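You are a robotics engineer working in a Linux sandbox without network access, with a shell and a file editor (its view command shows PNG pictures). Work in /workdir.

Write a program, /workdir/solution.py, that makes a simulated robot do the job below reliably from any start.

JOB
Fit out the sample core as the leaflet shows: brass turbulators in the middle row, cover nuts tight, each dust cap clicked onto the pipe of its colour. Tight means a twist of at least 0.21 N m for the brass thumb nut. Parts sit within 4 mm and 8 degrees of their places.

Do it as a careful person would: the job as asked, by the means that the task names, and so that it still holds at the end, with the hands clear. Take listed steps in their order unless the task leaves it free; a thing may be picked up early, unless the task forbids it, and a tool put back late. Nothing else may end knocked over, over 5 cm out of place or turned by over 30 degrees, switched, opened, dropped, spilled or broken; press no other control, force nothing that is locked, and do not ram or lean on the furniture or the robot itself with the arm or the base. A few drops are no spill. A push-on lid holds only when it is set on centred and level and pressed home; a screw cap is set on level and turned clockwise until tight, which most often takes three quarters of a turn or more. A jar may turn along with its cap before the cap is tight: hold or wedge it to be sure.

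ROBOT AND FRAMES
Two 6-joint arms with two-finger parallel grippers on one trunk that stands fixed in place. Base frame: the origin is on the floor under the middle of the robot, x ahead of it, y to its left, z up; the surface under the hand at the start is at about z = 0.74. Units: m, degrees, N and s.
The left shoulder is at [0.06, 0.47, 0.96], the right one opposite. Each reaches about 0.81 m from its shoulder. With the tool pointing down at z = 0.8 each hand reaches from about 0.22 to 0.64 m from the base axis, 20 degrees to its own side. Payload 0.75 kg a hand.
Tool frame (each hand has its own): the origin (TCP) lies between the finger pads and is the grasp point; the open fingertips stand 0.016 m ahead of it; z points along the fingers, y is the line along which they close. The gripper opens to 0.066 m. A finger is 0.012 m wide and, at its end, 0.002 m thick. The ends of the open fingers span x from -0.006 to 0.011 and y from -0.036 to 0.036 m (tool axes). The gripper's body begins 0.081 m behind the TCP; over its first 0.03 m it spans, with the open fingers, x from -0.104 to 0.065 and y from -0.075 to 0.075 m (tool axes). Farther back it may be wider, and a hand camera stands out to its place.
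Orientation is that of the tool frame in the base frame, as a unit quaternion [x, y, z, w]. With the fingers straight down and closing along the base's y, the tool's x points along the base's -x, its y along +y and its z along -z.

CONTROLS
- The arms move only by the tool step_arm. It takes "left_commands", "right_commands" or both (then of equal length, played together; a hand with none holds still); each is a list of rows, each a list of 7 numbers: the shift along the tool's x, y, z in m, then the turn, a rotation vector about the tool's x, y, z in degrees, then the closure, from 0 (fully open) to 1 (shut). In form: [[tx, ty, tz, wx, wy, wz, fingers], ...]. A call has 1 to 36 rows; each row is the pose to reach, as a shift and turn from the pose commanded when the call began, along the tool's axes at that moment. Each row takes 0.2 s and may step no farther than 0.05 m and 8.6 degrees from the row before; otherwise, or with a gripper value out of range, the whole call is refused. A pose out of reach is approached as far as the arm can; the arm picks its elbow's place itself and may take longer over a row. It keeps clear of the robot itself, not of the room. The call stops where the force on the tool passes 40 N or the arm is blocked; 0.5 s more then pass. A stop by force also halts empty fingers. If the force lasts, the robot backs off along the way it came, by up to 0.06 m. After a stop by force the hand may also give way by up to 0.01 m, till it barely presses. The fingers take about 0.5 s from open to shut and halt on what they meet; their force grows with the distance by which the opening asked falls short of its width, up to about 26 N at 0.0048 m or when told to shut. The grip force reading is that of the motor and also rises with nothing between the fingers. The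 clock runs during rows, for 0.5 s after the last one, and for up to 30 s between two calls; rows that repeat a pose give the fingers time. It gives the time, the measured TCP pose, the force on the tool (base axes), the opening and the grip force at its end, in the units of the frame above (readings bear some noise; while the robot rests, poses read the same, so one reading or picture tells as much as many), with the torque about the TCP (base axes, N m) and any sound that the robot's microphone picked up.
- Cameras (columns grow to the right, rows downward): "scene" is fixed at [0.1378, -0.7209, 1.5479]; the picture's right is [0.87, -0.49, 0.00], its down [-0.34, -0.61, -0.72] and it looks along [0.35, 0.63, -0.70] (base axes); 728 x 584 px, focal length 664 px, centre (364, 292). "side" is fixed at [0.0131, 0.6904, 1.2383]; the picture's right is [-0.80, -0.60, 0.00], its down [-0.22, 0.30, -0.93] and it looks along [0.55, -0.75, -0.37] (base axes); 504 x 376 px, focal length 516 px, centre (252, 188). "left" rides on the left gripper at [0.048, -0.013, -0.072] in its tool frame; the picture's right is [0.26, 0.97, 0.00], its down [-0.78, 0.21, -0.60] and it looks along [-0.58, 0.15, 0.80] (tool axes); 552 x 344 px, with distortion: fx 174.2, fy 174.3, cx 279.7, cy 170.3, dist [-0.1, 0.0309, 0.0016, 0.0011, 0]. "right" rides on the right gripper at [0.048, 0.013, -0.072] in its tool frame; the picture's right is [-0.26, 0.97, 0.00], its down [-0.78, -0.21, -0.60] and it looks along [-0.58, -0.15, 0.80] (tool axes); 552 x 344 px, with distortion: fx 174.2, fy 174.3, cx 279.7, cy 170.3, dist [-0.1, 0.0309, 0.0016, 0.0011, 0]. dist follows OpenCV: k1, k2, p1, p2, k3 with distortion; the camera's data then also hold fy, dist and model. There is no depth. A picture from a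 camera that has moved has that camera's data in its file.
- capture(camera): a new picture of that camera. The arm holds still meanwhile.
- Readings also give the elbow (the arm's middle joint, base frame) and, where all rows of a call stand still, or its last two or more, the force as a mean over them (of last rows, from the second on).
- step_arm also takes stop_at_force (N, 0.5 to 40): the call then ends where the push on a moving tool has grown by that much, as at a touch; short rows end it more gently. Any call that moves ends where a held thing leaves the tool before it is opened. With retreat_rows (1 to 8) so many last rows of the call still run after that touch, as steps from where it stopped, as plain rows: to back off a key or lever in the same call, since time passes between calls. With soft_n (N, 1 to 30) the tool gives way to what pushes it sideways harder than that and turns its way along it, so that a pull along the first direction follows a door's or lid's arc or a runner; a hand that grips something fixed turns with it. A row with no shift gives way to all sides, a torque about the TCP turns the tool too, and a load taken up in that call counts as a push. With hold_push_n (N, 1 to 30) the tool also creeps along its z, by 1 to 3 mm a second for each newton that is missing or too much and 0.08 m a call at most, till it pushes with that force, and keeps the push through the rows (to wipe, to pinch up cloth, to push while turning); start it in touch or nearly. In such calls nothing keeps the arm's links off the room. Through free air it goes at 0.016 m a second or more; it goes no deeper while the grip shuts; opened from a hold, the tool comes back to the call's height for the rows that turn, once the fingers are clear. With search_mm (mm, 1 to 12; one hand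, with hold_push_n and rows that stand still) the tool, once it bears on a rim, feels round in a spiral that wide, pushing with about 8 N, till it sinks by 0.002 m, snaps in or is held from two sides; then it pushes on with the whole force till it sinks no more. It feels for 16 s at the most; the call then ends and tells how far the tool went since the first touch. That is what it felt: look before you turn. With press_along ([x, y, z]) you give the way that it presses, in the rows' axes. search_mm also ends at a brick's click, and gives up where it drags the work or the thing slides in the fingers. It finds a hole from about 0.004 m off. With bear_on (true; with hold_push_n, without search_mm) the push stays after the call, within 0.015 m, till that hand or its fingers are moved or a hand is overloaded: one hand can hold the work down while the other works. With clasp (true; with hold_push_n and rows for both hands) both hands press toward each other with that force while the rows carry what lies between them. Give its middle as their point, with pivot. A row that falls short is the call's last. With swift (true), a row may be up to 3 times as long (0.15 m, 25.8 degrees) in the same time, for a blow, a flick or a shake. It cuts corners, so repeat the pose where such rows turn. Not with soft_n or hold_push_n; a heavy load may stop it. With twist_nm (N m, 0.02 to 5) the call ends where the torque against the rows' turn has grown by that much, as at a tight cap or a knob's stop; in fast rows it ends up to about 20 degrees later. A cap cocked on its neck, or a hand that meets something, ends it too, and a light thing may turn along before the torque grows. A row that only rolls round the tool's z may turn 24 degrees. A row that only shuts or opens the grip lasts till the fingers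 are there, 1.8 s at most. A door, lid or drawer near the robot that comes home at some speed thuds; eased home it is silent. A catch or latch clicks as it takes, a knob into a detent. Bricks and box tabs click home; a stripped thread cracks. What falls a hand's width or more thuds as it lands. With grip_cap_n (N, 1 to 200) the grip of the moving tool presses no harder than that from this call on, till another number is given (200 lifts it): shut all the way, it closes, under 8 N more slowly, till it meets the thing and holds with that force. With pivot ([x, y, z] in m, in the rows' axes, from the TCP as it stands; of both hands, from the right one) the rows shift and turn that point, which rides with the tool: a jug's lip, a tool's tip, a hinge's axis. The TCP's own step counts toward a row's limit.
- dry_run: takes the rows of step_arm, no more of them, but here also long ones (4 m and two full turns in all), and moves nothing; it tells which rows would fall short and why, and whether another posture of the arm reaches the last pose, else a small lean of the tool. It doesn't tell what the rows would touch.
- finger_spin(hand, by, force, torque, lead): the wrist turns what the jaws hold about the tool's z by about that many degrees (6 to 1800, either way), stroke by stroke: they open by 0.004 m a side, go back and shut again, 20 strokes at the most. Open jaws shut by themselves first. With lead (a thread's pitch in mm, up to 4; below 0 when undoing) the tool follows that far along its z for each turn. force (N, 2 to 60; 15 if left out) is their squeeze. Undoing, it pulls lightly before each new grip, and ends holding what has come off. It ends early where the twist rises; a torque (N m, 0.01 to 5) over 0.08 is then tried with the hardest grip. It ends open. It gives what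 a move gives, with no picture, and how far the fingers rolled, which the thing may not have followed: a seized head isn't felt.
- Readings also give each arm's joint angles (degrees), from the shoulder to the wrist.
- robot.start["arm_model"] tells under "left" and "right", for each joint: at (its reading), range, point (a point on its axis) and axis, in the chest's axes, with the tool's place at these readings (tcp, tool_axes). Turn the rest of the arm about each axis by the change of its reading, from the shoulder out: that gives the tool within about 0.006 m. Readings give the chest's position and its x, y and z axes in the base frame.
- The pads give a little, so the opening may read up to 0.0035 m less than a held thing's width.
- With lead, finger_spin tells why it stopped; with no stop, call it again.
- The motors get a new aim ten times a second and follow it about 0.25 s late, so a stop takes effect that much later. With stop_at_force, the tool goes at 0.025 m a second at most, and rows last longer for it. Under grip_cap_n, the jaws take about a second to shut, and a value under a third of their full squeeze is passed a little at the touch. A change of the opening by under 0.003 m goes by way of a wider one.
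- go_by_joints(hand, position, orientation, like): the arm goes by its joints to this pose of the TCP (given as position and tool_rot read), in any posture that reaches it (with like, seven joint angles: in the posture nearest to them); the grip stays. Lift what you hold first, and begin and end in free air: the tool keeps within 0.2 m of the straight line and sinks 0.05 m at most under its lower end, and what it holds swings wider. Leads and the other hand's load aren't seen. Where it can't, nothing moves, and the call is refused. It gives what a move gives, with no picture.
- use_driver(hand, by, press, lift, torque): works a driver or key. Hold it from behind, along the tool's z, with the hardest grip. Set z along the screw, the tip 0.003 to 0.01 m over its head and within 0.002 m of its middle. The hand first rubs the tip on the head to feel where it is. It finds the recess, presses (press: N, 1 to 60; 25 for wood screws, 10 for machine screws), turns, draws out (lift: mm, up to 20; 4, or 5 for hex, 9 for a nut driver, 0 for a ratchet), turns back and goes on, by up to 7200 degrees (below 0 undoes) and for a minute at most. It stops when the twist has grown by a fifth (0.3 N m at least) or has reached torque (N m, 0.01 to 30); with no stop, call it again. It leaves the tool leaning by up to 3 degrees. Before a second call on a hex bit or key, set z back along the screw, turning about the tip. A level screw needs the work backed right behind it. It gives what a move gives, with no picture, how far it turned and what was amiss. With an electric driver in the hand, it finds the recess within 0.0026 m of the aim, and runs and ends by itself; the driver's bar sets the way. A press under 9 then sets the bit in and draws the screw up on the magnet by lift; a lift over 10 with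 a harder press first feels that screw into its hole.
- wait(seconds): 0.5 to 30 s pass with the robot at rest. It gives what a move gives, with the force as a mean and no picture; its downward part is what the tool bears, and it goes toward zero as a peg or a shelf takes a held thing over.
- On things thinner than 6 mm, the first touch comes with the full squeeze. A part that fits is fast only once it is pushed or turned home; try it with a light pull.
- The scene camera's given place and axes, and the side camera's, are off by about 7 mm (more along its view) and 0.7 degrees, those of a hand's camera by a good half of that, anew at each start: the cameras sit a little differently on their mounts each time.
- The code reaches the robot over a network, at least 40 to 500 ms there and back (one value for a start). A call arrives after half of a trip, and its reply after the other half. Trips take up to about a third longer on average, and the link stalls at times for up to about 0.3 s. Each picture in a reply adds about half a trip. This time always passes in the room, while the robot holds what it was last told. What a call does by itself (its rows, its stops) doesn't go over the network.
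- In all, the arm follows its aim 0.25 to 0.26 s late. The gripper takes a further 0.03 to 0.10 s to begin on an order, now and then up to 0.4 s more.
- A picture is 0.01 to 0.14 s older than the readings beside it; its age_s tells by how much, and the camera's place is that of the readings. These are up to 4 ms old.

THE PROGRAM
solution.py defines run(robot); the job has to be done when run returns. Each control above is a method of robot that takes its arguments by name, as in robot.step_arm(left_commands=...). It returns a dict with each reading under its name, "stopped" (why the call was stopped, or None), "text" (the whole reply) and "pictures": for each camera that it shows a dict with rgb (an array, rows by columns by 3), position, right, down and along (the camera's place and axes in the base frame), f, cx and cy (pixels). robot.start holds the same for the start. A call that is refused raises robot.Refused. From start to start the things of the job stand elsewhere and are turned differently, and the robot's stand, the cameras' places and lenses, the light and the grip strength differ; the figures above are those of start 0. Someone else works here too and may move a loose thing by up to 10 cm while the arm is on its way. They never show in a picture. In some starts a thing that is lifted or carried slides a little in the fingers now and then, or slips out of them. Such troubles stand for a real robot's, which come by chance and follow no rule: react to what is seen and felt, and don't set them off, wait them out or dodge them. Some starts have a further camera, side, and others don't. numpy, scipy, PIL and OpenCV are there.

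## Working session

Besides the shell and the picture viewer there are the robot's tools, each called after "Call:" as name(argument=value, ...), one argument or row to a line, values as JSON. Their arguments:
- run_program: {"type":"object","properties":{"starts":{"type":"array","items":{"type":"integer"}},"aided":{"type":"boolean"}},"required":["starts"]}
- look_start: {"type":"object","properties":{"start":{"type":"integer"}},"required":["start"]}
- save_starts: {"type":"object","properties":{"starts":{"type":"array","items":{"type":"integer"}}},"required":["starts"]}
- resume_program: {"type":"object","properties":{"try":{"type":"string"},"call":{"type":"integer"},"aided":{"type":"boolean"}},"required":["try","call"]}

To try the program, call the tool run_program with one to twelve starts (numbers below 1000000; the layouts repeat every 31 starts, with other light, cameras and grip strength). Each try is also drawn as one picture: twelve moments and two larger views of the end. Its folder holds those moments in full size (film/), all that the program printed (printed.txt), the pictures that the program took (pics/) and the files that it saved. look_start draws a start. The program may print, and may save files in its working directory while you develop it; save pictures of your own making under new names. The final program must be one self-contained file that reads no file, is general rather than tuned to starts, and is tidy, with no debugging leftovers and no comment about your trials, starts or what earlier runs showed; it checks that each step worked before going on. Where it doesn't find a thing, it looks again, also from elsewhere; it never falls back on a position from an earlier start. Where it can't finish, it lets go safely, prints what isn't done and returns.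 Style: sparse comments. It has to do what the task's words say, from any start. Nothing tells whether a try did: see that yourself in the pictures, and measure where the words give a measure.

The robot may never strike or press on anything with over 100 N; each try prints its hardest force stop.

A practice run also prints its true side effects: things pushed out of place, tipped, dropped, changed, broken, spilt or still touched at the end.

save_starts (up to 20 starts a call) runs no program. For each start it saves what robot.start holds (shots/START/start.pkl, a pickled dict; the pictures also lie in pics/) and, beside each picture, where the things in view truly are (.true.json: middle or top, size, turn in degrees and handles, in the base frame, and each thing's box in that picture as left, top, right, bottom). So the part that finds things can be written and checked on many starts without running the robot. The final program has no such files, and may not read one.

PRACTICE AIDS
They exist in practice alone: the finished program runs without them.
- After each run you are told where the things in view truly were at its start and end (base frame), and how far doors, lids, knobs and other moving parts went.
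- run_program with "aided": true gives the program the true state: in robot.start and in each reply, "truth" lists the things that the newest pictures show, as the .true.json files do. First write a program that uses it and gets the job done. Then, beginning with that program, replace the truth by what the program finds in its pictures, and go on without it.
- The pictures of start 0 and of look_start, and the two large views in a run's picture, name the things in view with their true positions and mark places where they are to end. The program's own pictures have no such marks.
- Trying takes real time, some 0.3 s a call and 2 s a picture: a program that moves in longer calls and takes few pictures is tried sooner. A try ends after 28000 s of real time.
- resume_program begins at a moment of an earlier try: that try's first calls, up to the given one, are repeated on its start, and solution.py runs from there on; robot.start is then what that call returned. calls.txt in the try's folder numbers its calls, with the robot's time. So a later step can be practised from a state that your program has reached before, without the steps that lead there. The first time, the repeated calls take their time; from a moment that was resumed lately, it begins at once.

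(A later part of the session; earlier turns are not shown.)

```bash
cd /workdir && cat src/a_geo.py src/b_view.py
```

```text
"""Fits out the sample core: turbulators, gasket, cover, thumb nuts and dust caps.

The joints are soft and the readings are off, so every grasp and every seating is steered by
the hand's camera: edge models of the parts are fitted to its pictures.
"""
import contextlib
import copy
import functools

import cv2
import numpy as np
from scipy.spatial import ConvexHull, KDTree
from scipy.spatial.transform import Rotation

MM = 1e-3
DEG = np.pi / 180
TURN = 2 * np.pi
X, Y, Z = np.eye(3)


class Trouble(Exception):
    """A step did not work out."""


class Slipped(Trouble):
    """A part has left the fingers, or was not where they closed."""


# ---------------------------------------------------------------- frames

def rot(w):
    return cv2.Rodrigues(np.asarray(w, float))[0]


def rotvec(R):
    return Rotation.from_matrix(R).as_rotvec()


def squared_up(M):
    u, _, v = np.linalg.svd(np.asarray(M, float))
    return u @ v


def frame(p=(0, 0, 0), R=np.eye(3)):
    T = np.eye(4)
    T[:3, :3], T[:3, 3] = R, p
    return T


def flat(p, yaw=0.0):
    return frame(p, rot(Z * yaw))


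def inv(T):
    return frame(-T[:3, :3].T @ T[:3, 3], T[:3, :3].T)


def put(T, P):
    return np.asarray(P, float) @ T[:3, :3].T + T[:3, 3]


def twist(x):
    return frame(x[:3], rot(x[3:]))


def untwist(T):
    return np.r_[T[:3, 3], rotvec(T[:3, :3])]


def shifted(T, d):
    return frame(T[:3, 3] + d, T[:3, :3])


def yaw_of(T):
    return np.arctan2(T[1, 0], T[0, 0])


def levelled(T):
    return flat(T[:3, 3], yaw_of(T))


def tilt_of(T):
    return np.arccos(np.clip(T[2, 2], -1, 1))


def wrap(a, period=2 * np.pi):
    return (a + period / 2) % period - period / 2


def unit(v):
    return v / np.maximum(np.linalg.norm(v, axis=-1, keepdims=True), 1e-12)


def norm(v):
    return float(np.linalg.norm(v))


def heading(a):
    return np.array([np.cos(a), np.sin(a), 0.0])


def leaning(azimuth, lean):
    """Tool axes: fingers down, leaning toward the azimuth, closing level, camera underneath."""
    return rot(Z * azimuth) @ rot(-Y * lean) @ np.diag([-1.0, 1, -1])


def sigmas(shift, turn):
    return np.r_[np.ones(3) * shift, np.ones(3) * turn]


# ---------------------------------------------------------------- pictures and edge fitting

LIGHT, WARM, GREEN, RED, BLUE, YELLOW, ANY = range(7)
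HUES = np.array([[0.3, 0.4, 0.3], [1.0, -0.6, -0.4], [-1.0, 1.0, 0.0], [1.0, -1.0, 0.0],
                 [-0.5, -0.5, 1.0], [0.7, 0.3, -1.0], [0, 0, 0]], np.float32)


def logs(light):
    return np.log(light + 0.006) / 2.2


def fallen(step, hue, fall):
    """How much of the expected fall in hue a step in colour shows."""
    size = np.linalg.norm(step @ HUES[:3].T * np.float32([1, 2, 2]), axis=-1) if np.any(hue == ANY) else 0
    return np.where(hue == ANY, size, np.sum(step * HUES[hue], -1)) / fall


class View:
    """One picture, with its lens and its camera's place: as read, and as best known."""

    def __init__(self, pic):
        self.rgb = np.ascontiguousarray(pic["rgb"])
        self.read = frame(pic["position"], squared_up(np.transpose([pic["right"], pic["down"], pic["along"]])))
        self.pose = self.read
        self.f = np.array([pic["f"], pic.get("fy", pic["f"])], float)
        self.c = np.array([pic["cx"], pic["cy"]], float) - 0.5
        self.dist = np.array(pic.get("dist", np.zeros(5)), float)
        self.size = np.array(self.rgb.shape[1::-1])
        self.hidden = np.zeros(self.rgb.shape[:2], np.uint8)
        self.light = (self.rgb.astype(np.float32) / 255) ** 2.2
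        self.softened = logs(cv2.GaussianBlur(self.light, (0, 0), 0.6))

    def project(self, P):
        z = np.maximum(P[..., 2], 1e-3)
        x, y = np.clip(P[..., 0] / z, -3, 3), np.clip(P[..., 1] / z, -3, 3)
        k1, k2, p1, p2, k3 = self.dist
        r = x * x + y * y
        g = 1 + r * (k1 + r * (k2 + r * k3))
        bent = np.stack([x * g + 2 * p1 * x * y + p2 * (r + 2 * x * x),
                         y * g + p1 * (r + 2 * y * y) + 2 * p2 * x * y], -1)
        return bent * self.f + self.c

    def rays(self, uv):
        K = np.array([[self.f[0], 0, self.c[0]], [0, self.f[1], self.c[1]], [0, 0, 1]])
        uv = np.asarray(uv, float)
        n = cv2.undistortPointsIter(uv.reshape(-1, 1, 2), K, self.dist, None, None, (3, 40, 1e-8))
        return np.concatenate([n.reshape(uv.shape), np.ones(uv.shape[:-1] + (1,))], -1)

    def sees(self, uv, margin=3):
        inside = np.all((uv > margin) & (uv < self.size - 1 - margin), -1)
        i = np.clip(np.rint(uv).astype(int), 0, self.size - 1)
        return inside & (self.hidden[i[..., 1], i[..., 0]] == 0)

    def hide(self, P, margin=1):
        """Marks as hidden what lies behind the hull of these points (camera frame)."""
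        uv = np.clip(self.project(P[P[:, 2] > 2 * MM]), -2000, 2000)
        if len(uv) > 2:
            hull = cv2.convexHull(np.rint(uv * 8).astype(np.int32))
            cv2.fillConvexPoly(self.hidden, hull, 1, shift=3)
            cv2.polylines(self.hidden, [hull], True, 1, 2 * margin + 1, shift=3)

    def sample(self, uv, picture=None):
        m = uv.reshape(len(uv), -1, 2).astype(np.float32)
        got = cv2.remap(self.light if picture is None else picture, m, None, cv2.INTER_LINEAR,
                        borderMode=cv2.BORDER_REPLICATE)
        return got.reshape(uv.shape[:-1] + (3,))

    def plan_view(self, T, half, step):
        """The plane z = 0 of T (in the camera's frame) seen square on; rows run along its x."""
        xs, ys = (np.arange(-h, h + step / 2, step) for h in half)
        grid = np.stack(np.broadcast_arrays(xs[:, None], ys[None, :], 0.0), -1)
        uv = self.project(put(T, grid))
        return self.sample(uv), self.sees(uv, 1), grid


class Edges:
    """Points on a model's outlines, each with its tangent, its outward side and the hue that falls there."""

    def __init__(self):
        self.parts = []

    def add(self, P, tangent, out, hue, fall, tag=0):
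        n = len(P)
        if n:
            self.parts.append(np.column_stack([P, np.broadcast_to(tangent, (n, 3)), np.broadcast_to(out, (n, 3)),
                                               np.full(n, hue), np.full(n, fall), np.full(n, tag)]))

    def line(self, a, b, out, hue, fall, step=5 * MM, tag=0):
        a, b = np.asarray(a, float), np.asarray(b, float)
        n = max(2, int(norm(b - a) / step))
        self.add(a + (np.arange(n)[:, None] + 0.5) / n * (b - a), unit(b - a), out, hue, fall, tag)

    def circle(self, centre, radius, hue, fall, n=20, facing=None, tag=0):
        a = (np.arange(n) + 0.5) * 2 * np.pi / n
        out = np.column_stack([np.cos(a), np.sin(a), np.zeros(n)])
        if facing is not None:
            out = out[out @ unit(facing * (X + Y)) > 0.15]
        self.add(np.asarray(centre) + radius * out, np.cross(Z, out), out, hue, fall, tag)

    def slab(self, eye, half, low, high, hue, fall, step=5 * MM, window=False, tag=0):
        """The outline of a flat box, or of a window in one, seen from above."""
        for out, along, d, w in ((X, Y, *half), (-X, Y, *half), (Y, X, *half[::-1]), (-Y, X, *half[::-1])):
            near = (eye @ out > d) != window
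            mid = d * out + (low if near else high) * Z
            ends = (w - 2 * MM) * along
            self.line(mid - ends, mid + ends, -out if window else out, hue, fall, step, tag)

    def done(self):
        e = np.vstack(self.parts)
        self.P, self.tangent, self.out = e[:, :3], e[:, 3:6], e[:, 6:9]
        self.hue, self.fall, self.tag = e[:, 9].astype(int), e[:, 10], e[:, 11].astype(int)
        return self


class Fit:
    """A model's pose in the camera's frame, and how much of its outline was found."""

    def __init__(self, T, found, shown, tag, rms, cov):
        self.T, self.found, self.shown, self.tag, self.rms, self.cov = T, found, shown, tag, rms, cov
        self.count = int(found.sum())
        self.share = self.count / max(int(shown.sum()), 1)
        self.score = 2 * self.count - int(shown.sum())


def edges_of(model, T):
    return model(inv(T)[:3, 3]).done()


def find_edges(view, T, e, reach):
    """Looks across each model edge for the nearest fitting step in its hue."""
    P = put(T, e.P)
    uv = view.project(P)
    along = unit(view.project(P + 1e-4 * e.tangent @ T[:3, :3].T) - uv)
    across = np.column_stack([-along[:, 1], along[:, 0]])
    across *= np.sign(np.sum(across * (view.project(P + 1e-4 * e.out @ T[:3, :3].T) - uv), 1))[:, None]
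    shown = view.sees(uv) & view.sees(uv + 1.5 * across) & view.sees(uv - 1.5 * across) & (P[:, 2] > 0.01)
    s = np.arange(-np.ceil(reach) - 4, np.ceil(reach) + 4.1, 0.5)
    line = uv[:, None] + s[:, None] * across[:, None]
    light = sum(view.sample(line + k * along[:, None]) for k in (-0.8, 0, 0.8)) / 3
    c = logs(light)
    drop = np.zeros(c.shape[:2])
    drop[:, 3:-3] = fallen((c[:, :-6] + c[:, 1:-5] + c[:, 2:-4] - c[:, 4:-2] - c[:, 5:-1] - c[:, 6:]) / 3,
                           e.hue[:, None], e.fall[:, None])
    peak = (drop >= np.roll(drop, 1, 1)) & (drop > np.roll(drop, -1, 1)) & (drop > 0.2) & (np.abs(s) < reach + 1)
    merit = np.minimum(drop, 1.0) * np.exp(-0.5 * (s / (0.8 * reach)) ** 2) * peak
    k, rows = merit.argmax(1), np.arange(len(P))
    offset = s[k]
    for _ in range(2):  # the edge lies where the light is halfway between that of its two sides
        mid = np.rint((offset - s[0]) / 0.5).astype(int)
        near = light[rows[:, None], np.clip(mid[:, None] + np.arange(-5, 6), 0, len(s) - 1)]
        a, b = near[:, :2].mean(1), near[:, -2:].mean(1)
        w = np.where(e.hue[:, None] == ANY, unit(logs(a) - logs(b)), HUES[e.hue]) / ((a + b) / 2 + 0.006)
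        span = np.sum((a - b) * w, 1)
        part = np.einsum("nsc,nc->ns", near[:, 2:-2] - b[:, None], w) / np.where(abs(span) > 1e-3, span, 1)[:, None]
        offset = np.clip(s[0] + 0.5 * (mid + np.clip(part, 0, 1).sum(1) - 3.5), s[k] - 1.5, s[k] + 1.5)
    found = shown & (merit[rows, k] > 0) & view.sees(uv + offset[:, None] * across)
    return uv + offset[:, None] * across, across, np.minimum(drop[rows, k], 1.0) * found, shown


def refine(view, model, T, sigma, reaches=(5, 3, 2, 1.5), prior=None):
    """Gauss-Newton fit of a model's pose to the edges in a picture; sigma is how well the prior is known."""
    prior = T if prior is None else prior
    sigma = np.maximum(sigma, 1e-7)
    for reach in reaches:
        e = edges_of(model, T)
        target, across, strength, shown = find_edges(view, T, e, reach)
        for scale in (0.5 * reach, 0.3 * reach, 0.25 * reach):
            uv = view.project(put(T, e.P))
            miss = np.sum((target - uv) * across, 1)
            J = np.column_stack([np.sum((view.project(put(T @ twist(d), e.P)) - uv) * across, 1) / 1e-6
                                 for d in np.eye(6) * 1e-6])
            w = strength / (1 + (miss / scale) ** 2) ** 2 / (0.5 + 0.5 * scale) ** 2
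            H = J.T @ (J * w[:, None]) + np.diag(sigma ** -2.0)
            T = T @ twist(np.linalg.solve(H, J.T @ (w * miss) + untwist(inv(T) @ prior) / sigma ** 2))
    miss = np.sum((target - view.project(put(T, e.P))) * across, 1)
    found = (strength > 0.25) & (np.abs(miss) < 0.9)
    rms = float(np.sqrt(np.mean(miss[found] ** 2))) if found.any() else 9.0
    return Fit(T, found, shown, e.tag, rms, np.linalg.inv(H))


def contrast(view, e, T, moves, gap, pick=slice(None)):
    """How well each of a model's edge points lies on an edge of the picture, for many moves of a pose."""
    P = np.stack([e.P[pick] - gap * e.out[pick], e.P[pick] + gap * e.out[pick]]).reshape(-1, 3)
    R = T[:3, :3] @ Rotation.from_rotvec(moves[:, 3:]).as_matrix()
    Q = P.astype(np.float32) @ R.transpose(0, 2, 1).astype(np.float32) + put(T, moves[:, :3])[:, None]
    uv = view.project(Q).reshape(len(moves), 2, -1, 2)
    value = view.sample(uv, view.softened)
    gain = fallen(value[:, 0] - value[:, 1], e.hue[pick], e.fall[pick])
    gain = np.where(e.hue[pick] == ANY, np.tanh(gain), np.clip(gain, -0.5, 1))
    return np.where(view.sees(uv, 1).all(1), gain, 0.25)


def search(view, model, T, draw, gap=2.5 * MM, count=700, rounds=5):
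    """Coarse search: poses drawn about T are bred toward the best contrast across the model's edges."""
    rng = np.random.default_rng(0)
    e = edges_of(model, T)
    uv = view.project(put(T, e.P))
    pick = np.flatnonzero(np.all((uv > -40) & (uv < view.size + 40), 1))
    if len(pick) < 8:
        return T
    pick = rng.permutation(pick)[:140]
    z = rng.normal(size=(3 * count, draw.shape[1]))
    z[0] = 0
    for k in range(rounds):
        score = contrast(view, e, T, z @ draw.T, gap, pick).sum(1) - 0.5 * np.sum(z * z, 1)
        best = z[np.argsort(-score)[:max(3, 24 >> k)]]
        z = best[rng.integers(len(best), size=count)] + rng.normal(size=(count, z.shape[1])) * 0.3 * 0.62 ** k
        z[:len(best)] = best
    return T @ twist(draw @ best[0])


def match(view, model, T, sigma, gap, count=300):
    """The best pose near T for a model whose edges may have any hue, and how clear its outline is there."""
    T = search(view, model, T, np.diag(sigma), gap, count)
    return T, float(contrast(view, edges_of(model, T), T, np.zeros((1, 6)), gap).mean())


def spread(T, sigma, swing):
    """Columns that span where a thing may appear: its own doubt, and the camera's swinging about the hand."""
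    R, p = T[:3, :3], T[:3, 3] - 0.09 * Z
    return np.column_stack([np.diag(sigma)] + [swing * np.r_[R.T @ np.cross(a, p), R.T @ a] for a in np.eye(3)])


def appears(view, model, T, share=0.5):
    """Where a level thing that is expected at T appears to lie from the arm's present posture."""
    T = inv(view.pose) @ T
    T = search(view, model, T, spread(T, sigmas(2.5 * MM, DEG) * (1, 1, 1, 0.1, 0.1, 1), 0.3 * DEG), 1.5 * MM, 400)
    fit = refine(view, model, T, sigmas(4 * MM, 0.5 * DEG), (3, 2, 1.5))
    return view.pose @ fit.T if fit.count > 60 and fit.share > share else None


def scan(view, model, centre, half, yaws, gap=4 * MM, step=2.5 * MM, keep=4):
    """Slides a flat model over a level patch of the room and gives its likeliest places."""
    pad = int(0.14 / step)
    light, seen, grid = view.plan_view(inv(view.pose) @ frame(centre), np.add(half, pad * step), step)
    hues = logs(cv2.GaussianBlur(light, (0, 0), 0.8)) @ HUES.T
    hues[~seen] = np.nan
    hues = np.ascontiguousarray(hues.transpose(2, 0, 1))
    rows, cols = np.subtract(seen.shape, 2 * pad)
    best, turn = np.full((rows, cols), -1e9), np.zeros((rows, cols))
    for yaw in yaws:
        e = edges_of(model, flat(-Z, yaw))
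        pick = np.flatnonzero(np.abs(e.P[:, 2]) < 5 * MM)
        score = np.zeros((rows, cols), np.float32)
        for n in pick[::1 + len(pick) // 110]:
            (a, b), (c, d) = (pad + np.rint(put(flat(0, yaw), e.P[n] + g * e.out[n])[:2] / step).astype(int)
                              for g in (-gap, gap))
            gain = (hues[e.hue[n], a:a + rows, b:b + cols] - hues[e.hue[n], c:c + rows, d:d + cols]) / e.fall[n]
            score += np.nan_to_num(np.clip(gain, -0.5, 1), nan=0.1)
        turn[score > best] = yaw
        best = np.maximum(best, score)
    places = []
    for _ in range(keep):
        i, j = np.unravel_index(best.argmax(), best.shape)
        places.append(flat(centre + grid[i + pad, j + pad], turn[i, j]))
        best[max(i - 5, 0):i + 6, max(j - 5, 0):j + 6] = -1e9
    return places


def tone(view, P):
    uv = view.project(put(inv(view.pose), P))
    seen = view.sees(uv, 1)
    return np.median(logs(view.sample(uv[seen][None]))[0] @ HUES.T, 0) if seen.mean() > 0.4 else None


def spots(view, hue, centre, half, keep=8):
    """Where a level patch of the room shows small spots of a hue."""
    light, seen, grid = view.plan_view(inv(view.pose) @ frame(centre), half, 2 * MM)
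    value = logs(light) @ HUES[hue]
    value = np.where(seen, value - np.median(value[seen] if seen.any() else 0), 0).astype(np.float32)
    score = cv2.GaussianBlur(value, (0, 0), 3) - cv2.GaussianBlur(value, (0, 0), 9)
    peaks = np.argwhere((score == cv2.dilate(score, np.ones((9, 9)))) & (score > 0.08))
    return [centre + grid[i, j] for i, j in sorted(peaks, key=lambda peak: -score[tuple(peak)])[:keep]]
```

```bash
cd /workdir && cat src/c_parts.py
```

```text
# ---------------------------------------------------------------- the parts' shapes

TABLE = 0.74
SHEET = TABLE + 0.072
HALF_SHEET = (0.062, 0.100)
BACK_ROW = [np.array([0.032, 0.038 * k, 0]) for k in (-1.5, -0.5, 0.5, 1.5)]
MIDDLE_ROW = [np.array([0.0, 0.038 * k, 0]) for k in (-1, 0, 1)]
FRONT_ROW = [hole * (-1, 1, 1) for hole in BACK_ROW]
TUBES = BACK_ROW + MIDDLE_ROW + FRONT_ROW
TUBE_RADIUS = 10.4 * MM


def core_model(eye):
    e = Edges()
    for n, hole in enumerate(TUBES):
        e.circle(hole, TUBE_RADIUS, LIGHT, -0.6, 20, tag=n)
    e.slab(eye, HALF_SHEET, -3 * MM, 0, WARM, 0.2, tag=-1)
    return e


SLOTS = [np.array([0.046 * i, 0.040 * j, 0]) for i in (-1.5, -0.5, 0.5, 1.5) for j in (-1, 0, 1)]
HALF_RACK = (0.092, 0.070)
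HALF_TAB, TAB, BLADE = 14 * MM, 14 * MM, 66 * MM
STUDS = [0.085 * Y, -0.085 * Y]
STUD = 36 * MM
PIPES = [np.array([0, 0.135, 0.003]), np.array([0, -0.135, 0.003])]
PIPE_RADIUS, BAND = 8 * MM, 25 * MM


def rack_model(eye):
    e = Edges()
    for n, slot in enumerate(SLOTS):
        e.circle(slot, 10.5 * MM, LIGHT, -0.4, 16, tag=n)
    for out, along, d, w in ((X, Y, *HALF_RACK), (-X, Y, *HALF_RACK), (Y, X, *HALF_RACK[::-1]), (-Y, X, *HALF_RACK[::-1])):
        if eye @ out < d:
            e.line(d * out - (w - 4 * MM) * along, d * out + (w - 4 * MM) * along, out, WARM, 0.25, tag=-1)
    return e


def blade_model(eye):
    """A turbulator's blade, half a turn of twist below the tab's foot."""
    e = Edges()
    u = np.linspace(0.22, 0.95, 36)
    turn = 185 * DEG * u * u * (3 - 2 * u)
    for side in (-1, 1):
        out = side * np.column_stack([np.cos(turn), np.sin(turn), 0 * u])
        P = out * np.interp(u, (0.82, 1), (9.1 * MM, 4 * MM))[:, None] + (1.5 * MM - BLADE * u[:, None]) * Z
        tangent, sight = unit(np.gradient(P, axis=0)), unit(P - eye)
        e.add(P, tangent, unit(np.cross(tangent, sight)), ANY, 0.25)
    return e


def tab_model(eye):
    e = Edges()
    across = unit(np.cross(X, TAB * Z - eye))
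    for side in (-1, 1):
        top = TAB * Z + side * 0.9 * MM * across
        e.line(top - 13 * MM * X, top + 13 * MM * X, side * across, ANY, 0.25, 1.5 * MM)
        end = side * HALF_TAB * X
        e.line(end + MM * Z, end + (TAB - MM) * Z, unit(np.cross(Z, end - eye)), ANY, 0.25, 1.5 * MM)
    return e


GASKET, HALF_WINDOW, STAND = 2 * MM, (0.050, 0.0737), 16 * MM
COVER, HALF_COVER = 25 * MM, (0.060, 0.100)
COVER_TOP = SHEET + GASKET + COVER
NOZZLE, NOZZLE_RADIUS = 24 * MM, 22 * MM
NUT, KNURL, NUT_RADIUS = 15 * MM, 10.5 * MM, 13.8 * MM
CAP, CAP_RADIUS = 17 * MM, 11.2 * MM


def gasket_model(eye):
    e = Edges()
    e.slab(eye, HALF_SHEET, -GASKET, 0, GREEN, 0.25, 4 * MM)
    e.slab(eye, HALF_WINDOW, -GASKET, 0, GREEN, 0.25, 4 * MM, window=True)
    for stud in STUDS:
        e.circle(stud - GASKET / 2 * Z, 4.2 * MM, GREEN, -0.25, 12, tag=1)
    return e


def cover_model(eye, hue=WARM):
    e = Edges()
    e.slab(eye, HALF_COVER, -COVER, 0, hue, 0.2, 4 * MM)
    for out, along, d, w in ((X, Y, *HALF_COVER), (Y, X, *HALF_COVER[::-1])):
        if abs(eye @ out) > d + 0.02:
            out = out * np.sign(eye @ out)
            e.line(d * out - (w - 2 * MM) * along, d * out + (w - 2 * MM) * along, out, LIGHT, 0.2, 4 * MM, tag=2)
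    corners = np.array([(i * HALF_COVER[0], j * HALF_COVER[1], 0) for i in (-1, 1) for j in (-1, 1)])
    sideways = unit(np.cross(Z, corners - eye)) @ eye
    for n, side in ((sideways.argmax(), 1), (sideways.argmin(), -1)) if norm(eye[:2]) > 0.12 else ():
        e.line(corners[n] - 2 * MM * Z, corners[n] - (COVER - 2 * MM) * Z, side * unit(np.cross(Z, corners[n] - eye)),
               hue, 0.2, 2 * MM, tag=3)
    for stud in STUDS:
        e.circle(stud, 4.9 * MM, LIGHT, -0.5, 14, tag=1)
    if eye[2] > NOZZLE + 0.02:
        e.circle(NOZZLE * Z, 19 * MM, LIGHT, -0.4, 30, tag=4)
    e.circle(0 * Z, NOZZLE_RADIUS, LIGHT, -0.2, 30, eye, tag=5)
    return e


def covered_model(eye):
    """The seated cover, and the pipe at its nearer end."""
    e = cover_model(eye, ANY)
    for pipe in PIPES:
        if eye @ unit(pipe * Y) > 0.09:
            e.circle(pipe - (GASKET + COVER) * Z, PIPE_RADIUS, ANY, 0.25, 40, tag=6)
    return e


def ring(radius, n=18):
    return radius * np.array([heading(a) for a in (np.arange(n) + 0.5) * TURN / n])


def drum_outline(eye, radius, low, high):
    """Points on the outline of a cylinder about z, and their tangents."""
    out = ring(1.0, int(TURN * radius / (2.2 * MM)))
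    lines = [np.column_stack([radius * out + z * Z, np.cross(Z, out)])[(out @ eye > radius) != (end * (eye[2] - z) > 0)]
             for z, end in ((low, -1), (high, 1))]
    if norm(eye[:2]) > max(radius, 0.15 * norm(eye)):
        for side in (-1, 1):
            flank = radius * rot(Z * side * np.arccos(radius / norm(eye[:2]))) @ unit(eye * (X + Y))
            lines += [np.r_[flank + z * Z, Z] for z in np.arange(low + MM, high - 0.5 * MM, 2.1 * MM)]
    return np.hsplit(np.vstack(lines), 2)


class Round:
    """The shape and colour of a nut or a cap; its frame is in its top face."""

    def __init__(self, name, hue, drums, bores):
        self.name, self.hue, self.drums, self.bores = name, hue, drums, bores
        self.radius, self.wall, self.height = drums[0][0], -drums[0][1], -drums[-1][1]
        self.rims = np.vstack([ring(radius) + z * Z for radius, *ends in drums for z in ends])

    def inside(self, P):
        return np.any([(np.hypot(P[..., 0], P[..., 1]) < radius) & (P[..., 2] > low) & (P[..., 2] < high)
                       for radius, low, high in self.drums], 0)

    def model(self, eye):
        e = Edges()
        for radius, low, high in self.drums:
            P, tangent = drum_outline(eye, radius, low, high)
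            sight = unit(P - eye)
            out = unit(np.cross(tangent, sight))
            out *= np.sign(np.sum(out * (P - (low + high) / 2 * Z), 1))[:, None]
            clear = ~self.inside(P + 0.5 * MM * out + np.linspace(-0.03, 0.03, 61)[:, None, None] * sight).any(0)
            e.add(P[clear], tangent[clear], out[clear], self.hue, 0.4)
        for radius, z, end in self.bores:
            if end * (eye[2] - z) > 0.25 * norm(eye):
                e.circle(z * Z, radius, LIGHT, -0.4, 16, tag=1)
        return e

    def colours(self, view, p):
        """Whether a picture shows its colour at a point."""
        own, around = tone(view, p + ring(6.5 * MM)), tone(view, p + ring(26 * MM))
        if own is None or around is None:
            return False
        red, blue, yellow = (own - around)[[RED, BLUE, YELLOW]]
        return self.hue == (RED if red > 0.6 else BLUE if blue > 0.42 else YELLOW if yellow > 0.18 and red > 0.08 else None)


THUMB_NUT = Round("thumb nut", YELLOW, [(NUT_RADIUS, -KNURL, 0), (9.6 * MM, -NUT, -KNURL)],
                  [(4.45 * MM, 0, 1), (4.7 * MM, -NUT, -1)])
RED_CAP, BLUE_CAP = (Round(name, hue, [(CAP_RADIUS, -CAP, 0)], [(8.3 * MM, 0.8 * MM - CAP, -1)])
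                     for name, hue in (("red cap", RED), ("blue cap", BLUE)))


class Loose:
    """A nut or a cap on the table or the cover, tipped toward a heading by so many quarter turns."""

    def __init__(self, kind, p, yaw=0.0, turns=0):
        self.kind, self.yaw, self.turns = kind, yaw, turns
        self.floor = TABLE if p[2] < SHEET else COVER_TOP
        self.p = np.r_[p[:2], self.floor + (kind.height - kind.wall / 2, kind.radius, kind.wall / 2)[turns]]
        self.tip = rot(turns * TURN / 4 * Y)
        self.T = flat(self.p, yaw) @ frame(R=self.tip) @ frame(kind.wall / 2 * Z)

    def block(self):
        kind = self.kind
        if self.turns == 1:
            return block(flat(self.p, self.yaw), (kind.height / 2, kind.radius), kind.radius, MM)
        return block(flat([*self.p[:2], self.floor]), (0, 0), kind.height, kind.radius)

    def veiled(self, eye, blocks):
        """How much of it the obstacles hide from an eye."""
        P = self.p + ring(self.kind.radius, 10)
        lines = P + np.linspace(0, 1, 20)[:, None, None] * (eye - P)
        return np.mean(gaps(lines.reshape(-1, 3), blocks).reshape(20, -1).min(0) < 2 * MM)

    def fitted(self, view):
        """Where a picture shows it if it lies this way, and the fit."""
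        doubt = (np.array([[3 * MM, 3 * MM, 1.4 * MM], [1e-3, 1e-3, 0.35 if self.turns == 1 else 1e-3]]) @ abs(self.tip)).ravel()
        T = search(view, self.kind.model, inv(view.pose) @ self.T, np.diag(0.7 * doubt), 1.6 * MM, 80, 4)
        fit = refine(view, self.kind.model, T, doubt, (3, 2, 1.5))
        T = view.pose @ fit.T
        return Loose(self.kind, put(T, -self.kind.wall / 2 * Z), np.arctan2(-T[0, 1], T[1, 1]), self.turns), fit

    def sight(self, view, lead):
        """How the part lies in a picture, each way being given a lead for its likelihood; None if it is not there."""
        guesses = ([Loose(self.kind, self.p, self.yaw, turns) for turns in (0, 2)]
                   + [Loose(self.kind, self.p, self.yaw + n * TURN / 8, 1) for n in range(8)])
        part, fit = max((guess.fitted(view) for guess in guesses), key=lambda seen: seen[1].score + lead(seen[0]))
        return part if fit.count >= 20 and fit.share > 0.62 and self.kind.colours(view, part.p) else None

    def lies_like(self, other):
        return self.turns == other.turns and abs(wrap(self.yaw - other.yaw)) < 20 * DEG


PAD, PINCH = np.array([2.5 * MM, 0, 10 * MM]), np.array([2 * MM, 0, 14 * MM])


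def finger_points(opening, side, points):
    """Points on a finger, given in mm as (x, outward from the pad, z), in the tool's frame."""
    return (np.array(points) * MM + opening / 2 * Y) * (1, side, 1)


def fingers_model(opening):
    def model(eye):
        e = Edges()
        for side in (-1, 1):
            for ends, out, step in (([(4.1, 0.15, 15.5), (-0.2, 0.05, 15.3)], Z - side * Y, 0.8 * MM),
                                    ([(-2.6, 0.3, 12.6), (-21.9, 5.7, -40.2)], -X - side * Y, 4 * MM),
                                    ([(8.55, 3.55, 12.3), (13.1, 12.9, -9.8)], X + side * Y + Z, 2 * MM)):
                e.line(*finger_points(opening, side, ends), out, LIGHT, -0.5, step)
        return e
    return model


FINGER_HULLS = [[(-2, 0, 15.5), (6, 0, 15.5), (8, 3, 15), (-2, 3, 15), (15.5, 17.5, -20), (17, 3, -20),
                 (-26, 6, -50), (-27, 8, -58), (17, 3, -50)],
                [(15.5, 18, -22), (16, 4, -22), (18, 26, -33), (18, 5, -31), (22.5, 32, -43), (23, 6, -42),
                 (24, 33, -53), (20, 8, -68), (20, 33, -68), (-25, 8, -68), (-25, 33, -68)]]


def filled(points):
    """The points, and more along every line between two of them."""
    t = np.linspace(0, 1, 6)[:, None, None, None]
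    return (points[:, None] * t + points[None] * (1 - t)).reshape(-1, 3)


@functools.cache
def hand_cloud(opening, sign):
    """Points on the hand's surface in the tool's frame, each with the room it is to be given."""
    def rim(z, x0, x1, y0, y1):
        return [(x, y, z) for x in (x0, (x0 + x1) / 2, x1) for y in np.linspace(y0, y1, 2 + int((y1 - y0) / 9))]

    zs = np.r_[15.4:-20:-3.0, -22:-80:-6.0]
    knots = (-80, -53, -43, -20, 12, 15.4)
    sections = zip(zs, *(np.interp(zs, knots, v) for v in ((-25, -26, -23, -15, -3, -2), (22, 24, 23, 17, 8.6, 6),
                                                           (0, 0, 0, 0, 0, 0), (33, 33, 32, 20, 4.5, 3))))
    finger = [point for section in sections for point in rim(*section)]
    rest = (rim(-81, -24, 24, -75, 75) + rim(-105, -24, 24, -75, 75)
            + rim(-81, -104, -60, -25, 25) + rim(-111, -104, -60, -25, 25)
            + rim(-130, -40, 40, -40, 40) + rim(-165, -40, 40, -40, 40)
            + [(x, y - 14 * sign, z) for depth, reach in ((-70, 58), (-82, 66), (-94, 62))
               for x, y, z in rim(depth, 32, reach, -13, 13)])
    P = np.vstack([finger_points(opening, side, finger) for side in (-1, 1)] + [np.array(rest) * MM])
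    return P, np.interp(P[:, 2], (-0.07, 0.012), (11 * MM, 3.5 * MM))


def block(T, half, top, radius=0.0):
    """An obstacle that stands on the table: a box with rounded sides, up to a height above its frame."""
    return [T[0, 3], T[1, 3], yaw_of(T), half[0], half[1], radius, T[2, 3] + top]


def corners(obstacle):
    x, y, yaw, hx, hy, radius, top = obstacle
    return put(flat([x, y, 0], yaw), np.vstack([ring(radius, 8) + (i * hx, j * hy, z)
                                                for i in (-1, 1) for j in (-1, 1) for z in (TABLE, top)]))


def gaps(P, blocks, table=True):
    """How far each point is from the nearest obstacle, or from the table."""
    x, y, yaw, hx, hy, radius, top = np.array(blocks).T
    dx, dy = P[:, :1] - x, P[:, 1:2] - y
    u = np.abs(dx * np.cos(yaw) + dy * np.sin(yaw)) - hx
    v = np.abs(dy * np.cos(yaw) - dx * np.sin(yaw)) - hy
    side = np.hypot(np.maximum(u, 0), np.maximum(v, 0)) + np.minimum(np.maximum(u, v), 0) - radius
    over = P[:, 2:] - top
    gap = np.hypot(np.maximum(side, 0), np.maximum(over, 0)) + np.minimum(np.maximum(side, over), 0)
    return np.minimum(gap.min(1), P[:, 2] - TABLE) if table else side.min(1)
```

```bash
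cd /workdir && cat src/d_arm.py
```

```text
# ---------------------------------------------------------------- arms

WRIST = 0.2
STRETCH = 0.593
OPEN = 0.066
LIFTABLE = 1.33
TRUNK = 0.179
FOREARM_ROLL = 125 * DEG
FRESH, FELT, KEPT = range(3)


class Chain:
    """An arm's kinematics."""

    def __init__(self, model, chest):
        self.used = [i for i, axis in enumerate(model["axis"]) if norm(axis) > 0.5]
        self.at = np.radians(model["at"])[self.used]
        self.limits = np.radians(model["range"])[self.used]
        self.axes = unit(np.array(model["axis"])[self.used])
        self.points = np.array(model["point"])[self.used] + chest
        self.tcp = frame(chest + model["tcp"], squared_up(np.transpose(model["tool_axes"])))
        self.shoulder = self.points[1]

    def forward(self, q):
        T, axes, points = np.eye(4), [], []
        for axis, point, turn in zip(self.axes, self.points, q - self.at):
            axes.append(T[:3, :3] @ axis)
            points.append(put(T, point))
            R = rot(axis * turn)
            T = T @ frame(point - R @ point, R)
        return T @ self.tcp, np.array(axes), np.array(points)

    def misfit(self, T, q):
        now, axes, points = self.forward(q)
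        return (np.r_[T[:3, 3] - now[:3, 3], rotvec(T[:3, :3] @ now[:3, :3].T)],
                np.vstack([np.cross(axes, now[:3, 3] - points).T, axes.T]))

    def inverse(self, T, q):
        for _ in range(60):
            miss, J = self.misfit(T, q)
            if np.abs(miss).max() < 1e-6:
                return q
            step = np.linalg.solve(J.T @ J + 1e-7 * np.eye(6), J.T @ miss)
            q = q + step * min(1.0, 0.25 / np.abs(step).max())
        raise Trouble("a pose is out of reach")

    def toward(self, T, q, ease=0.1):
        """The next joint angles on a path; a nearly straight wrist gives up some turn rather than spin."""
        weight, rolls, start = sigmas(30, 1) ** 2, np.array([0, 0, 0, 1, 0, 1]), q
        for _ in range(30):
            miss, J = self.misfit(T, q)
            hold = rolls * max(0.0, ease - 0.4 * min(abs(q[4]), abs(start[4]))) ** 2 + 1e-7
            step = np.linalg.solve(J.T * weight @ J + np.diag(hold), J.T * weight @ miss + hold * (start - q))
            q = q + step * min(1.0, 0.25 / max(np.abs(step).max(), 1e-9))
            if np.abs(step).max() < 1e-6:
                break
        if norm(miss[:3]) > 2 * MM:
            raise Trouble("a pose is out of reach")
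        return q

    def carry(self, q, wrist):
        """Brings the wrist to a point by the three great joints."""
        q = q.copy()
        for _ in range(12):
            now, axes, points = self.forward(q)
            at = put(now, -WRIST * Z)
            if norm(wrist - at) < 1e-5:
                break
            step = np.linalg.solve(np.cross(axes[:3], at - points[:3]).T, wrist - at)
            q[:3] += step * min(1.0, 0.3 / np.abs(step).max())
        return q

    def posture(self, T):
        """The joint angles for a pose, with the elbow up and the forearm rolled least."""
        to, home = (put(P, -WRIST * Z) - self.shoulder for P in (T, self.tcp))
        if norm(to) > STRETCH + 0.009:
            raise Trouble("a pose is out of reach")
        q = self.at.copy()
        q[0] += wrap(np.arctan2(to[1], to[0]) - np.arctan2(home[1], home[0])) * self.axes[0, 2]
        q = self.carry(q, self.shoulder + to)
        q[3:] = 0, 0.7, 0
        q = wrap(self.inverse(T, q))
        return wrap(q * (1, 1, 1, 1, -1, 1) + np.array([0, 0, 0, np.pi, 0, np.pi])) if abs(q[3]) > FOREARM_ROLL else q


def steps_to(length, step):
    n = int(np.ceil(length / step)) if length > MM else 0
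    return [length * (k + 1) / n for k in range(n)]


def between(A, B, t):
    """A pose on the way from A to B; the wrist goes straight, so it stays within reach."""
    R = A[:3, :3] @ rot(t * rotvec(A[:3, :3].T @ B[:3, :3]))
    return frame((1 - t) * put(A, -WRIST * Z) + t * put(B, -WRIST * Z) + WRIST * R[:, 2], R)


def apart(A, B, shift, turn):
    """How many steps of this shift and turn lie between two poses."""
    d = untwist(inv(A) @ B)
    return max(norm(d[:3]) / shift, norm(d[3:]) / turn)


class Arm:
    """One arm, moved in true poses: the joints' offsets, their sag and their friction are made up for."""

    DEAD = np.array([0.012, 0.02, 0.025, 0.05, 0.05, 0.08]) * DEG
    GIVE = np.array([0.22, 0.19, 0.15, 0.7, 0.7, 4.0]) * DEG

    def __init__(self, robot, side):
        self.robot, self.side = robot, side
        self.sign = 1 if side == "left" else -1
        self.chain = Chain(robot.start["arm_model"][side], np.round(robot.start["chest position"], 2))
        self.offset, self.way, self.extra = np.zeros((3, 6))
        self.closure = self.weight = self.width = 0.0
        self.heard, self.source = "", None
        cloud = hand_cloud(OPEN, self.sign)[0]
        self.hull, self.load, self.stopped = cloud[ConvexHull(cloud).vertices], np.zeros((0, 3)), None
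        self.note(robot.wait(seconds=1.0))
        view = View(robot.capture(camera=side)["pictures"][side])
        self.mount = self.mount_read = inv(self.chain.forward(self.q)[0]) @ view.read
        self.swing_to(self.q)

    def note(self, reply):
        self.reply = reply
        read = frame(reply[self.side + "_position"], Rotation.from_quat(reply[self.side + "_tool_rot"]).as_matrix())
        self.q = self.chain.inverse(read, np.radians(reply[self.side + "_joint angles"])[self.chain.used])
        self.opening = reply[self.side + "_opening"]
        self.force = np.array(reply[self.side + "_force"])
        self.listen(reply)

    def listen(self, reply):
        self.heard += "".join(line for line in reply["text"].splitlines() if line.startswith("heard"))

    @property
    def tool(self):
        return self.chain.forward(self.q + self.offset)[0]

    def bearing(self, p):
        d = p - self.chain.shoulder
        return np.arctan2(d[1], d[0])

    def stretch(self, T):
        return norm(put(T, -WRIST * Z) - self.chain.shoulder)

    def links(self, T):
        """The elbow and the wrist in a pose, from the shoulder."""
        wrist = put(T, -WRIST * Z) - self.chain.shoulder
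        up = np.arcsin(wrist[2] / norm(wrist)) + np.arccos(min(norm(wrist) / 0.606, 1))
        return 0.303 * (np.cos(up) * unit(wrist * (X + Y)) + np.sin(up) * Z), wrist

    def strain(self, T):
        """How awkward a pose is for the arm: stretched, cramped, near the trunk, or with the wrist straight or wound up."""
        elbow, wrist = self.links(T)
        pitch = unit(np.cross(wrist - elbow, T[:3, 2]))
        pitch *= 1 if pitch @ unit(np.cross(Z, wrist)) > np.cos(FOREARM_ROLL) else -1
        bend, roll = np.degrees(np.arccos(np.clip([unit(wrist - elbow) @ T[:3, 2], pitch @ T[:3, 1]], -1, 1)))
        slope = np.degrees(np.arcsin(elbow[2] / norm(elbow)))
        room = (self.hull @ T[0, :3]).min() + T[0, 3] - TRUNK
        if norm(wrist) > STRETCH or slope < 14 or room < 0 or bend > 116 or roll > 165:
            return np.inf
        excess = ((norm(wrist) - 0.55) / 0.02, (0.28 - norm(wrist)) / 0.04, (24 - bend) / 6, (bend - 85) / 10,
                  (roll - 140) / 12, (20 - slope) / 4, (0.02 - room) / 0.01)
        return float(np.sum(np.maximum(excess, 0) ** 2))

    def bowed(self, T):
        """Whether the wrist bends downward in a pose; to bend it upward, the forearm has to roll over."""
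        elbow, wrist = self.links(T)
        return np.cross(wrist - elbow, T[:3, 2]) @ np.cross(Z, wrist) > 0

    def burden(self, T, weight=None):
        """The moment on the shoulder in kg m. Not far past LIFTABLE it holds the arm but cannot raise it."""
        reaches = [norm(p[:2]) for p in (*self.links(T), T[:3, 3] - self.chain.shoulder)]
        return np.dot(reaches, (1.14, 1.18, 0.48 + (self.weight if weight is None else weight)))

    def hoisted(self, T, height):
        """A pose raised by the elbow alone."""
        elbow, wrist = self.links(T)
        out = np.sqrt(norm(wrist - elbow) ** 2 - ((wrist - elbow)[2] + height) ** 2) - norm((wrist - elbow)[:2])
        return shifted(T, height * Z + out * unit(wrist * (X + Y)))

    def crowding(self, T, opening, blocks):
        """How close the hand comes to things in a pose."""
        P, room = hand_cloud(round(opening, 3), self.sign)
        share = (gaps(put(T, P), blocks) / room).min()
        return np.inf if share < 0.3 else 9 * max(1 - share, 0) ** 2

    def effort(self, T, opening, blocks):
        cost = max(self.strain(T), self.strain(shifted(T, 0.06 * Z)))
        return cost + self.crowding(T, opening, blocks) if cost < 25 else np.inf

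    def face(self, p, grip, blocks, opening_of, cost_of=lambda azimuth: 0, lift=0.06):
        """The cheapest azimuth for a grip on an upright thing at a point: cost and azimuth."""
        options = []
        for turn in np.arange(-110, 111, 5) * DEG:
            azimuth = self.bearing(p) + turn
            T = flat(p, azimuth) @ grip
            cost = cost_of(azimuth) + (turn / (70 * DEG)) ** 2 + max(self.strain(T), self.strain(shifted(T, lift * Z)))
            options.append((cost, azimuth, T))
        best = (np.inf, None)
        for cost, azimuth, T in sorted(options, key=lambda option: option[0]):
            if cost >= best[0]:
                break
            best = min(best, (cost + self.crowding(T, opening_of(azimuth), blocks), azimuth), key=lambda o: o[0])
        return best

    def look(self):
        reply = self.robot.capture(camera=self.side)
        self.listen(reply)
        view = View(reply["pictures"][self.side])
        view.q = self.q = self.chain.inverse(view.read @ inv(self.mount_read), self.q)
        view.pose = self.tool @ self.mount
        for side in (-1, 1):
            for hull in FINGER_HULLS:
                view.hide(put(inv(self.mount), filled(finger_points(self.opening, side, hull))))
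        return view

    def joints(self, poses, start=None, ease=0.1):
        path = [self.q if start is None else start]
        for T in poses:
            q = self.chain.toward(T, path[-1] + self.offset, ease) - self.offset
            if np.any(np.abs(q - self.chain.limits.mean(1)) > np.ptp(self.chain.limits, axis=1) / 2 - 2 * DEG):
                raise Trouble("a joint would pass its limit")
            path.append(q)
        return path[1:]

    def swing_to(self, aim):
        """Goes by the joints; this also makes the motors' aim known again."""
        T, like = self.chain.forward(aim)[0], np.zeros(7)
        like[self.chain.used] = np.degrees(aim)
        self.note(self.robot.go_by_joints(hand=self.side, position=T[:3, 3].tolist(), like=like.tolist(),
                                          orientation=Rotation.from_matrix(T[:3, :3]).as_quat().tolist()))
        self.aim = aim

    def send(self, aims, closure=None, **options):
        """Plays the motors' aims, with more rows wherever a step is too long."""
        self.closure = self.closure if closure is None else float(np.clip(closure, 0, 1))
        steps, last = [], self.aim
        for aim in aims:
            n = 1 + int(apart(self.chain.forward(last)[0], self.chain.forward(aim)[0], 0.044, 7.8 * DEG))
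            steps += [last + (aim - last) * (k + 1) / n for k in range(n)]
            last = aim
        for first in range(0, len(steps), 36):
            poses, back = [self.chain.forward(q)[0] for q in steps[first:first + 36]], inv(self.chain.forward(self.aim)[0])
            rows = [(untwist(back @ T) / sigmas(1, DEG)).tolist() + [self.closure] for T in poses]
            self.note(self.robot.step_arm(**{self.side + "_commands": rows}, **options))
            self.stopped = self.reply["stopped"]
            if self.stopped:
                self.swing_to(self.q + self.lag(self.q)[0])
                break
            self.aim = self.chain.inverse(poses[-1], self.q)
        if len(self.load) and ("left the tool" in (self.stopped or "") or not self.spans(self.width)):
            raise Slipped("a part slipped from the %s hand" % self.side)

    def spans(self, width):
        """Whether the shut fingers have something of about this width between them."""
        return self.opening > 0.25 * MM and abs(self.opening - width) < 6 * MM

    def lag(self, q):
        """How far each motor trails its aim by the weight it bears, and by friction against the way it turns."""
        T = self.chain.forward(q)[0]
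        out, load = norm(self.links(T)[1][:2]), self.weight * norm((T[:3, 3] - self.chain.shoulder)[:2])
        return (np.array([0, 0.26 - 3.69 * out - 2.4 * load, -0.35 - 1.2 * load, 0, -0.3 - load, 0]) * DEG,
                np.array([0.13, 0.22 + 1.65 * out + 0.6 * load, 0.25, 0.08, 0.08, 0.08]) * DEG)

    def give(self, q, force):
        """How far past its place each soft joint is to be aimed for the pads to press down with a force."""
        T, axes, points = self.chain.forward(q + self.offset)
        return -force * self.GIVE * np.cross(axes, put(T, PAD) - points)[:, 2]

    def follow(self, path, closure=None, hold=2, lag=FRESH, press=0.0, **options):
        """Goes through the joint angles; each motor is aimed ahead by its lag: as reckoned, as felt now, or as before."""
        if lag != KEPT:
            sag, band = self.lag(self.q)
            self.extra = (self.aim - self.q - sag - self.way * band) * (lag == FELT)
        at, aim, aims = self.q, self.aim, []
        for last, goal in zip([self.q] + path, path):
            brisk = max(0.7, 14 * (1.47 - self.burden(self.chain.forward(last)[0]))) * DEG
            n = 1 + int(max(last[1] - goal[1], 0) / brisk)
            for q in np.linspace(last, goal, n + 1)[1:]:
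                moves = np.abs(q - at) > self.DEAD
                self.way = np.where(moves, np.sign(q - at), self.way)
                sag, band = self.lag(q)
                aim = np.where(moves, q + sag + self.extra + self.way * band + self.give(q, press), aim)
                at = np.where(moves, q, at)
                aims.append(aim)
        self.send(aims + [aim] * hold, closure, **options)

    def go(self, *goals, pace=0.035, **options):
        """Goes straight by way of the goals."""
        poses, last = [], self.tool
        for goal in goals:
            n = 1 + int(apart(last, goal, pace, min(7.5 * DEG, pace / 0.2)))
            poses += [between(last, goal, (k + 1) / n) for k in range(n)]
            last = goal
        self.follow(self.joints(poses), **options)

    def creep(self, shift, pace=0.006, hold=1, **options):
        """Shifts the tool a little, with the motors' lag taken as it is now."""
        self.go(shifted(self.tool, shift), pace=pace, hold=hold, lag=FELT, **options)

    def push(self, force):
        """Presses down where the tool is."""
        (sag, band), give = self.lag(self.q), self.give(self.q, force)
        self.way = np.clip(give / band, -1, 1)
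        aim = self.q + sag + self.way * band + give
        self.send([(self.aim + aim) / 2, aim, aim])

    def settle(self, point, target, heights, within=0.5 * MM, tries=3):
        """Lowers a point of the tool onto the vertical through a target, step by step."""
        for height in heights:
            self.creep((target + height * Z - put(self.tool, point)) * (0.75, 0.75, 0.85))
        for _ in range(tries):
            miss = target + heights[-1] * Z - put(self.tool, point)
            if norm(miss[:2]) < within and miss[2] > -1.5 * MM:
                break
            self.creep(0.75 * np.r_[miss[:2], min(miss[2], -0.4 * MM)])
        return put(self.tool, point) - target

    def dock(self, goal, points, heights, within=0.5 * MM, tries=4):
        """Lowers the tool toward a pose, step by step, until these points of it lie over their places."""
        for n, height in enumerate(list(heights) + [heights[-1]] * tries):
            miss = put(goal, points) + height * Z - put(self.tool, points)
            rise = miss[:, 2].mean()
            if n >= len(heights) and np.linalg.norm(miss[:, :2], axis=1).max() < within and rise > -1.5 * MM:
                break
            step = between(self.tool, shifted(goal, (height - max(rise + 0.4 * MM, 0)) * Z), 0.8)
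            if self.weight and self.burden(step) > LIFTABLE:
                step = shifted(step, min(0.0, 0.55 * (self.joints([step])[0] - self.q)[1]) * Z)
            self.go(step, pace=0.006, hold=1, lag=FELT)
        return put(self.tool, points) - put(goal, points)

    def lowest(self, T):
        return put(T, np.vstack([self.hull, self.load]))[:, 2].min()

    def travel(self, goal, floor, opening=None):
        """Rises, crosses by the joints with the hand and its load above a floor, and sinks to the goal."""
        closure = None if opening is None else 1 - opening / OPEN
        here, last = self.tool, self.chain.posture(goal) - self.offset
        rise = self.joints([shifted(here, h * Z) for h in steps_to(floor - self.lowest(here), 0.03)], None, 0.25)
        sink = self.joints([shifted(goal, h * Z) for h in steps_to(floor - self.lowest(goal), 0.025)], last, 0.25)
        start, (end, *sink) = (rise or [self.q])[-1], sink[::-1] + [last]
        n = 1 + int(max(np.abs((end - start) / np.radians([5, 6, 8, 12, 8, 12]))))
        cross = []
        for q in np.linspace(start, end, n + 1)[1:] + self.offset:
            T = self.chain.forward(q)[0]
            cross.append(self.chain.carry(q, put(T, -WRIST * Z) + max(0.0, floor - self.lowest(T)) * Z) - self.offset)
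        if rise and closure is not None:
            self.follow(rise, hold=0)
            rise = []
        self.follow(rise + cross + sink, closure)
        if self.stopped:
            raise Trouble("the %s arm was stopped on its way" % self.side)

    def grip(self, opening, rows=2, **options):
        self.send([self.aim] * rows, 1 - opening / OPEN, **options)

    def take(self, T, points, width):
        """Shuts the fingers on a part at T, and gives its pose in the tool's frame."""
        self.grip(0, rows=5)
        if not self.spans(width):
            raise Slipped("the %s hand missed a part" % self.side)
        held = inv(self.tool) @ T
        self.load, self.width, self.source = put(held, points), width, self.tool
        return held

    def let_go(self, opening, rise=0.0):
        self.load, self.weight = self.load[:0], 0.0
        self.grip(opening, rows=3)
        if rise:
            self.go(shifted(self.tool, rise * Z), pace=0.012)


class Survey:
    """Finds the core's place, the joints' offsets and the cameras' mounts from sightings of core and fingers."""

    def __init__(self, arms):
        self.arms = arms
        self.core = None
        self.sightings = []
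        self.mounts = {arm: np.zeros(6) for arm in arms}

    def add(self, arm, q, fit):
        """A sighting of the core, or of the fingers where q is None."""
        weight = np.linalg.inv(0.3 * fit.cov + np.diag(sigmas(0.25 * MM, 0.1 * DEG) ** 2))
        self.sightings.append((arm, q, fit.T, weight))
        for _ in range(3 if len(self.sightings) < 30 else 1):
            self.improve()

    def improve(self):
        sigma = np.r_[1, 1, 0.1 * MM, 1, np.tile(np.r_[np.array([1.5, 1, 1, 3, 3, 4]) * DEG,
                                                         2.5 * MM, 2.5 * MM, 4.5 * MM, [0.4 * DEG] * 3], 2)]
        state = np.concatenate([[0, 0, 0 if self.core is None else self.core[2, 3] - SHEET, 0]]
                               + [np.r_[arm.offset, self.mounts[arm]] for arm in self.arms])
        H, g = np.diag(sigma ** -2.0), -state / sigma ** 2
        for arm, q, seen, weight in self.sightings:
            J, at = np.zeros((6, len(state))), 4 + 12 * self.arms.index(arm)
            T = inv(arm.mount)
            if q is not None:
                tool, axes, points = arm.chain.forward(q + arm.offset)
                T = T @ inv(tool) @ self.core
                back = self.core[:3, :3].T
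                J[:3, :3], J[5, 3] = back, 1
                J[:, at:at + 6] = -np.vstack([back @ np.cross(axes, self.core[:3, 3] - points).T, back @ axes.T])
            back = T[:3, :3].T
            J[:3, at + 6:at + 9] = J[3:, at + 9:at + 12] = -back
            J[:3, at + 9:at + 12] = -back @ np.cross(np.eye(3), T[:3, 3]).T
            miss = untwist(inv(seen) @ T)
            trust = 1 / (1 + miss @ weight @ miss / 50) if len(self.sightings) > 14 else 1
            H += trust * J.T @ weight @ J
            g -= trust * J.T @ weight @ miss
        step = np.linalg.solve(H, g)
        if self.core is not None:
            self.core = flat(self.core[:3, 3] + step[:3], yaw_of(self.core) + step[3])
        for arm, d in zip(self.arms, step[4:].reshape(-1, 12)):
            arm.offset = arm.offset + d[:6]
            self.mounts[arm] = self.mounts[arm] + d[6:]
            arm.mount = arm.mount_read @ twist(self.mounts[arm])
```

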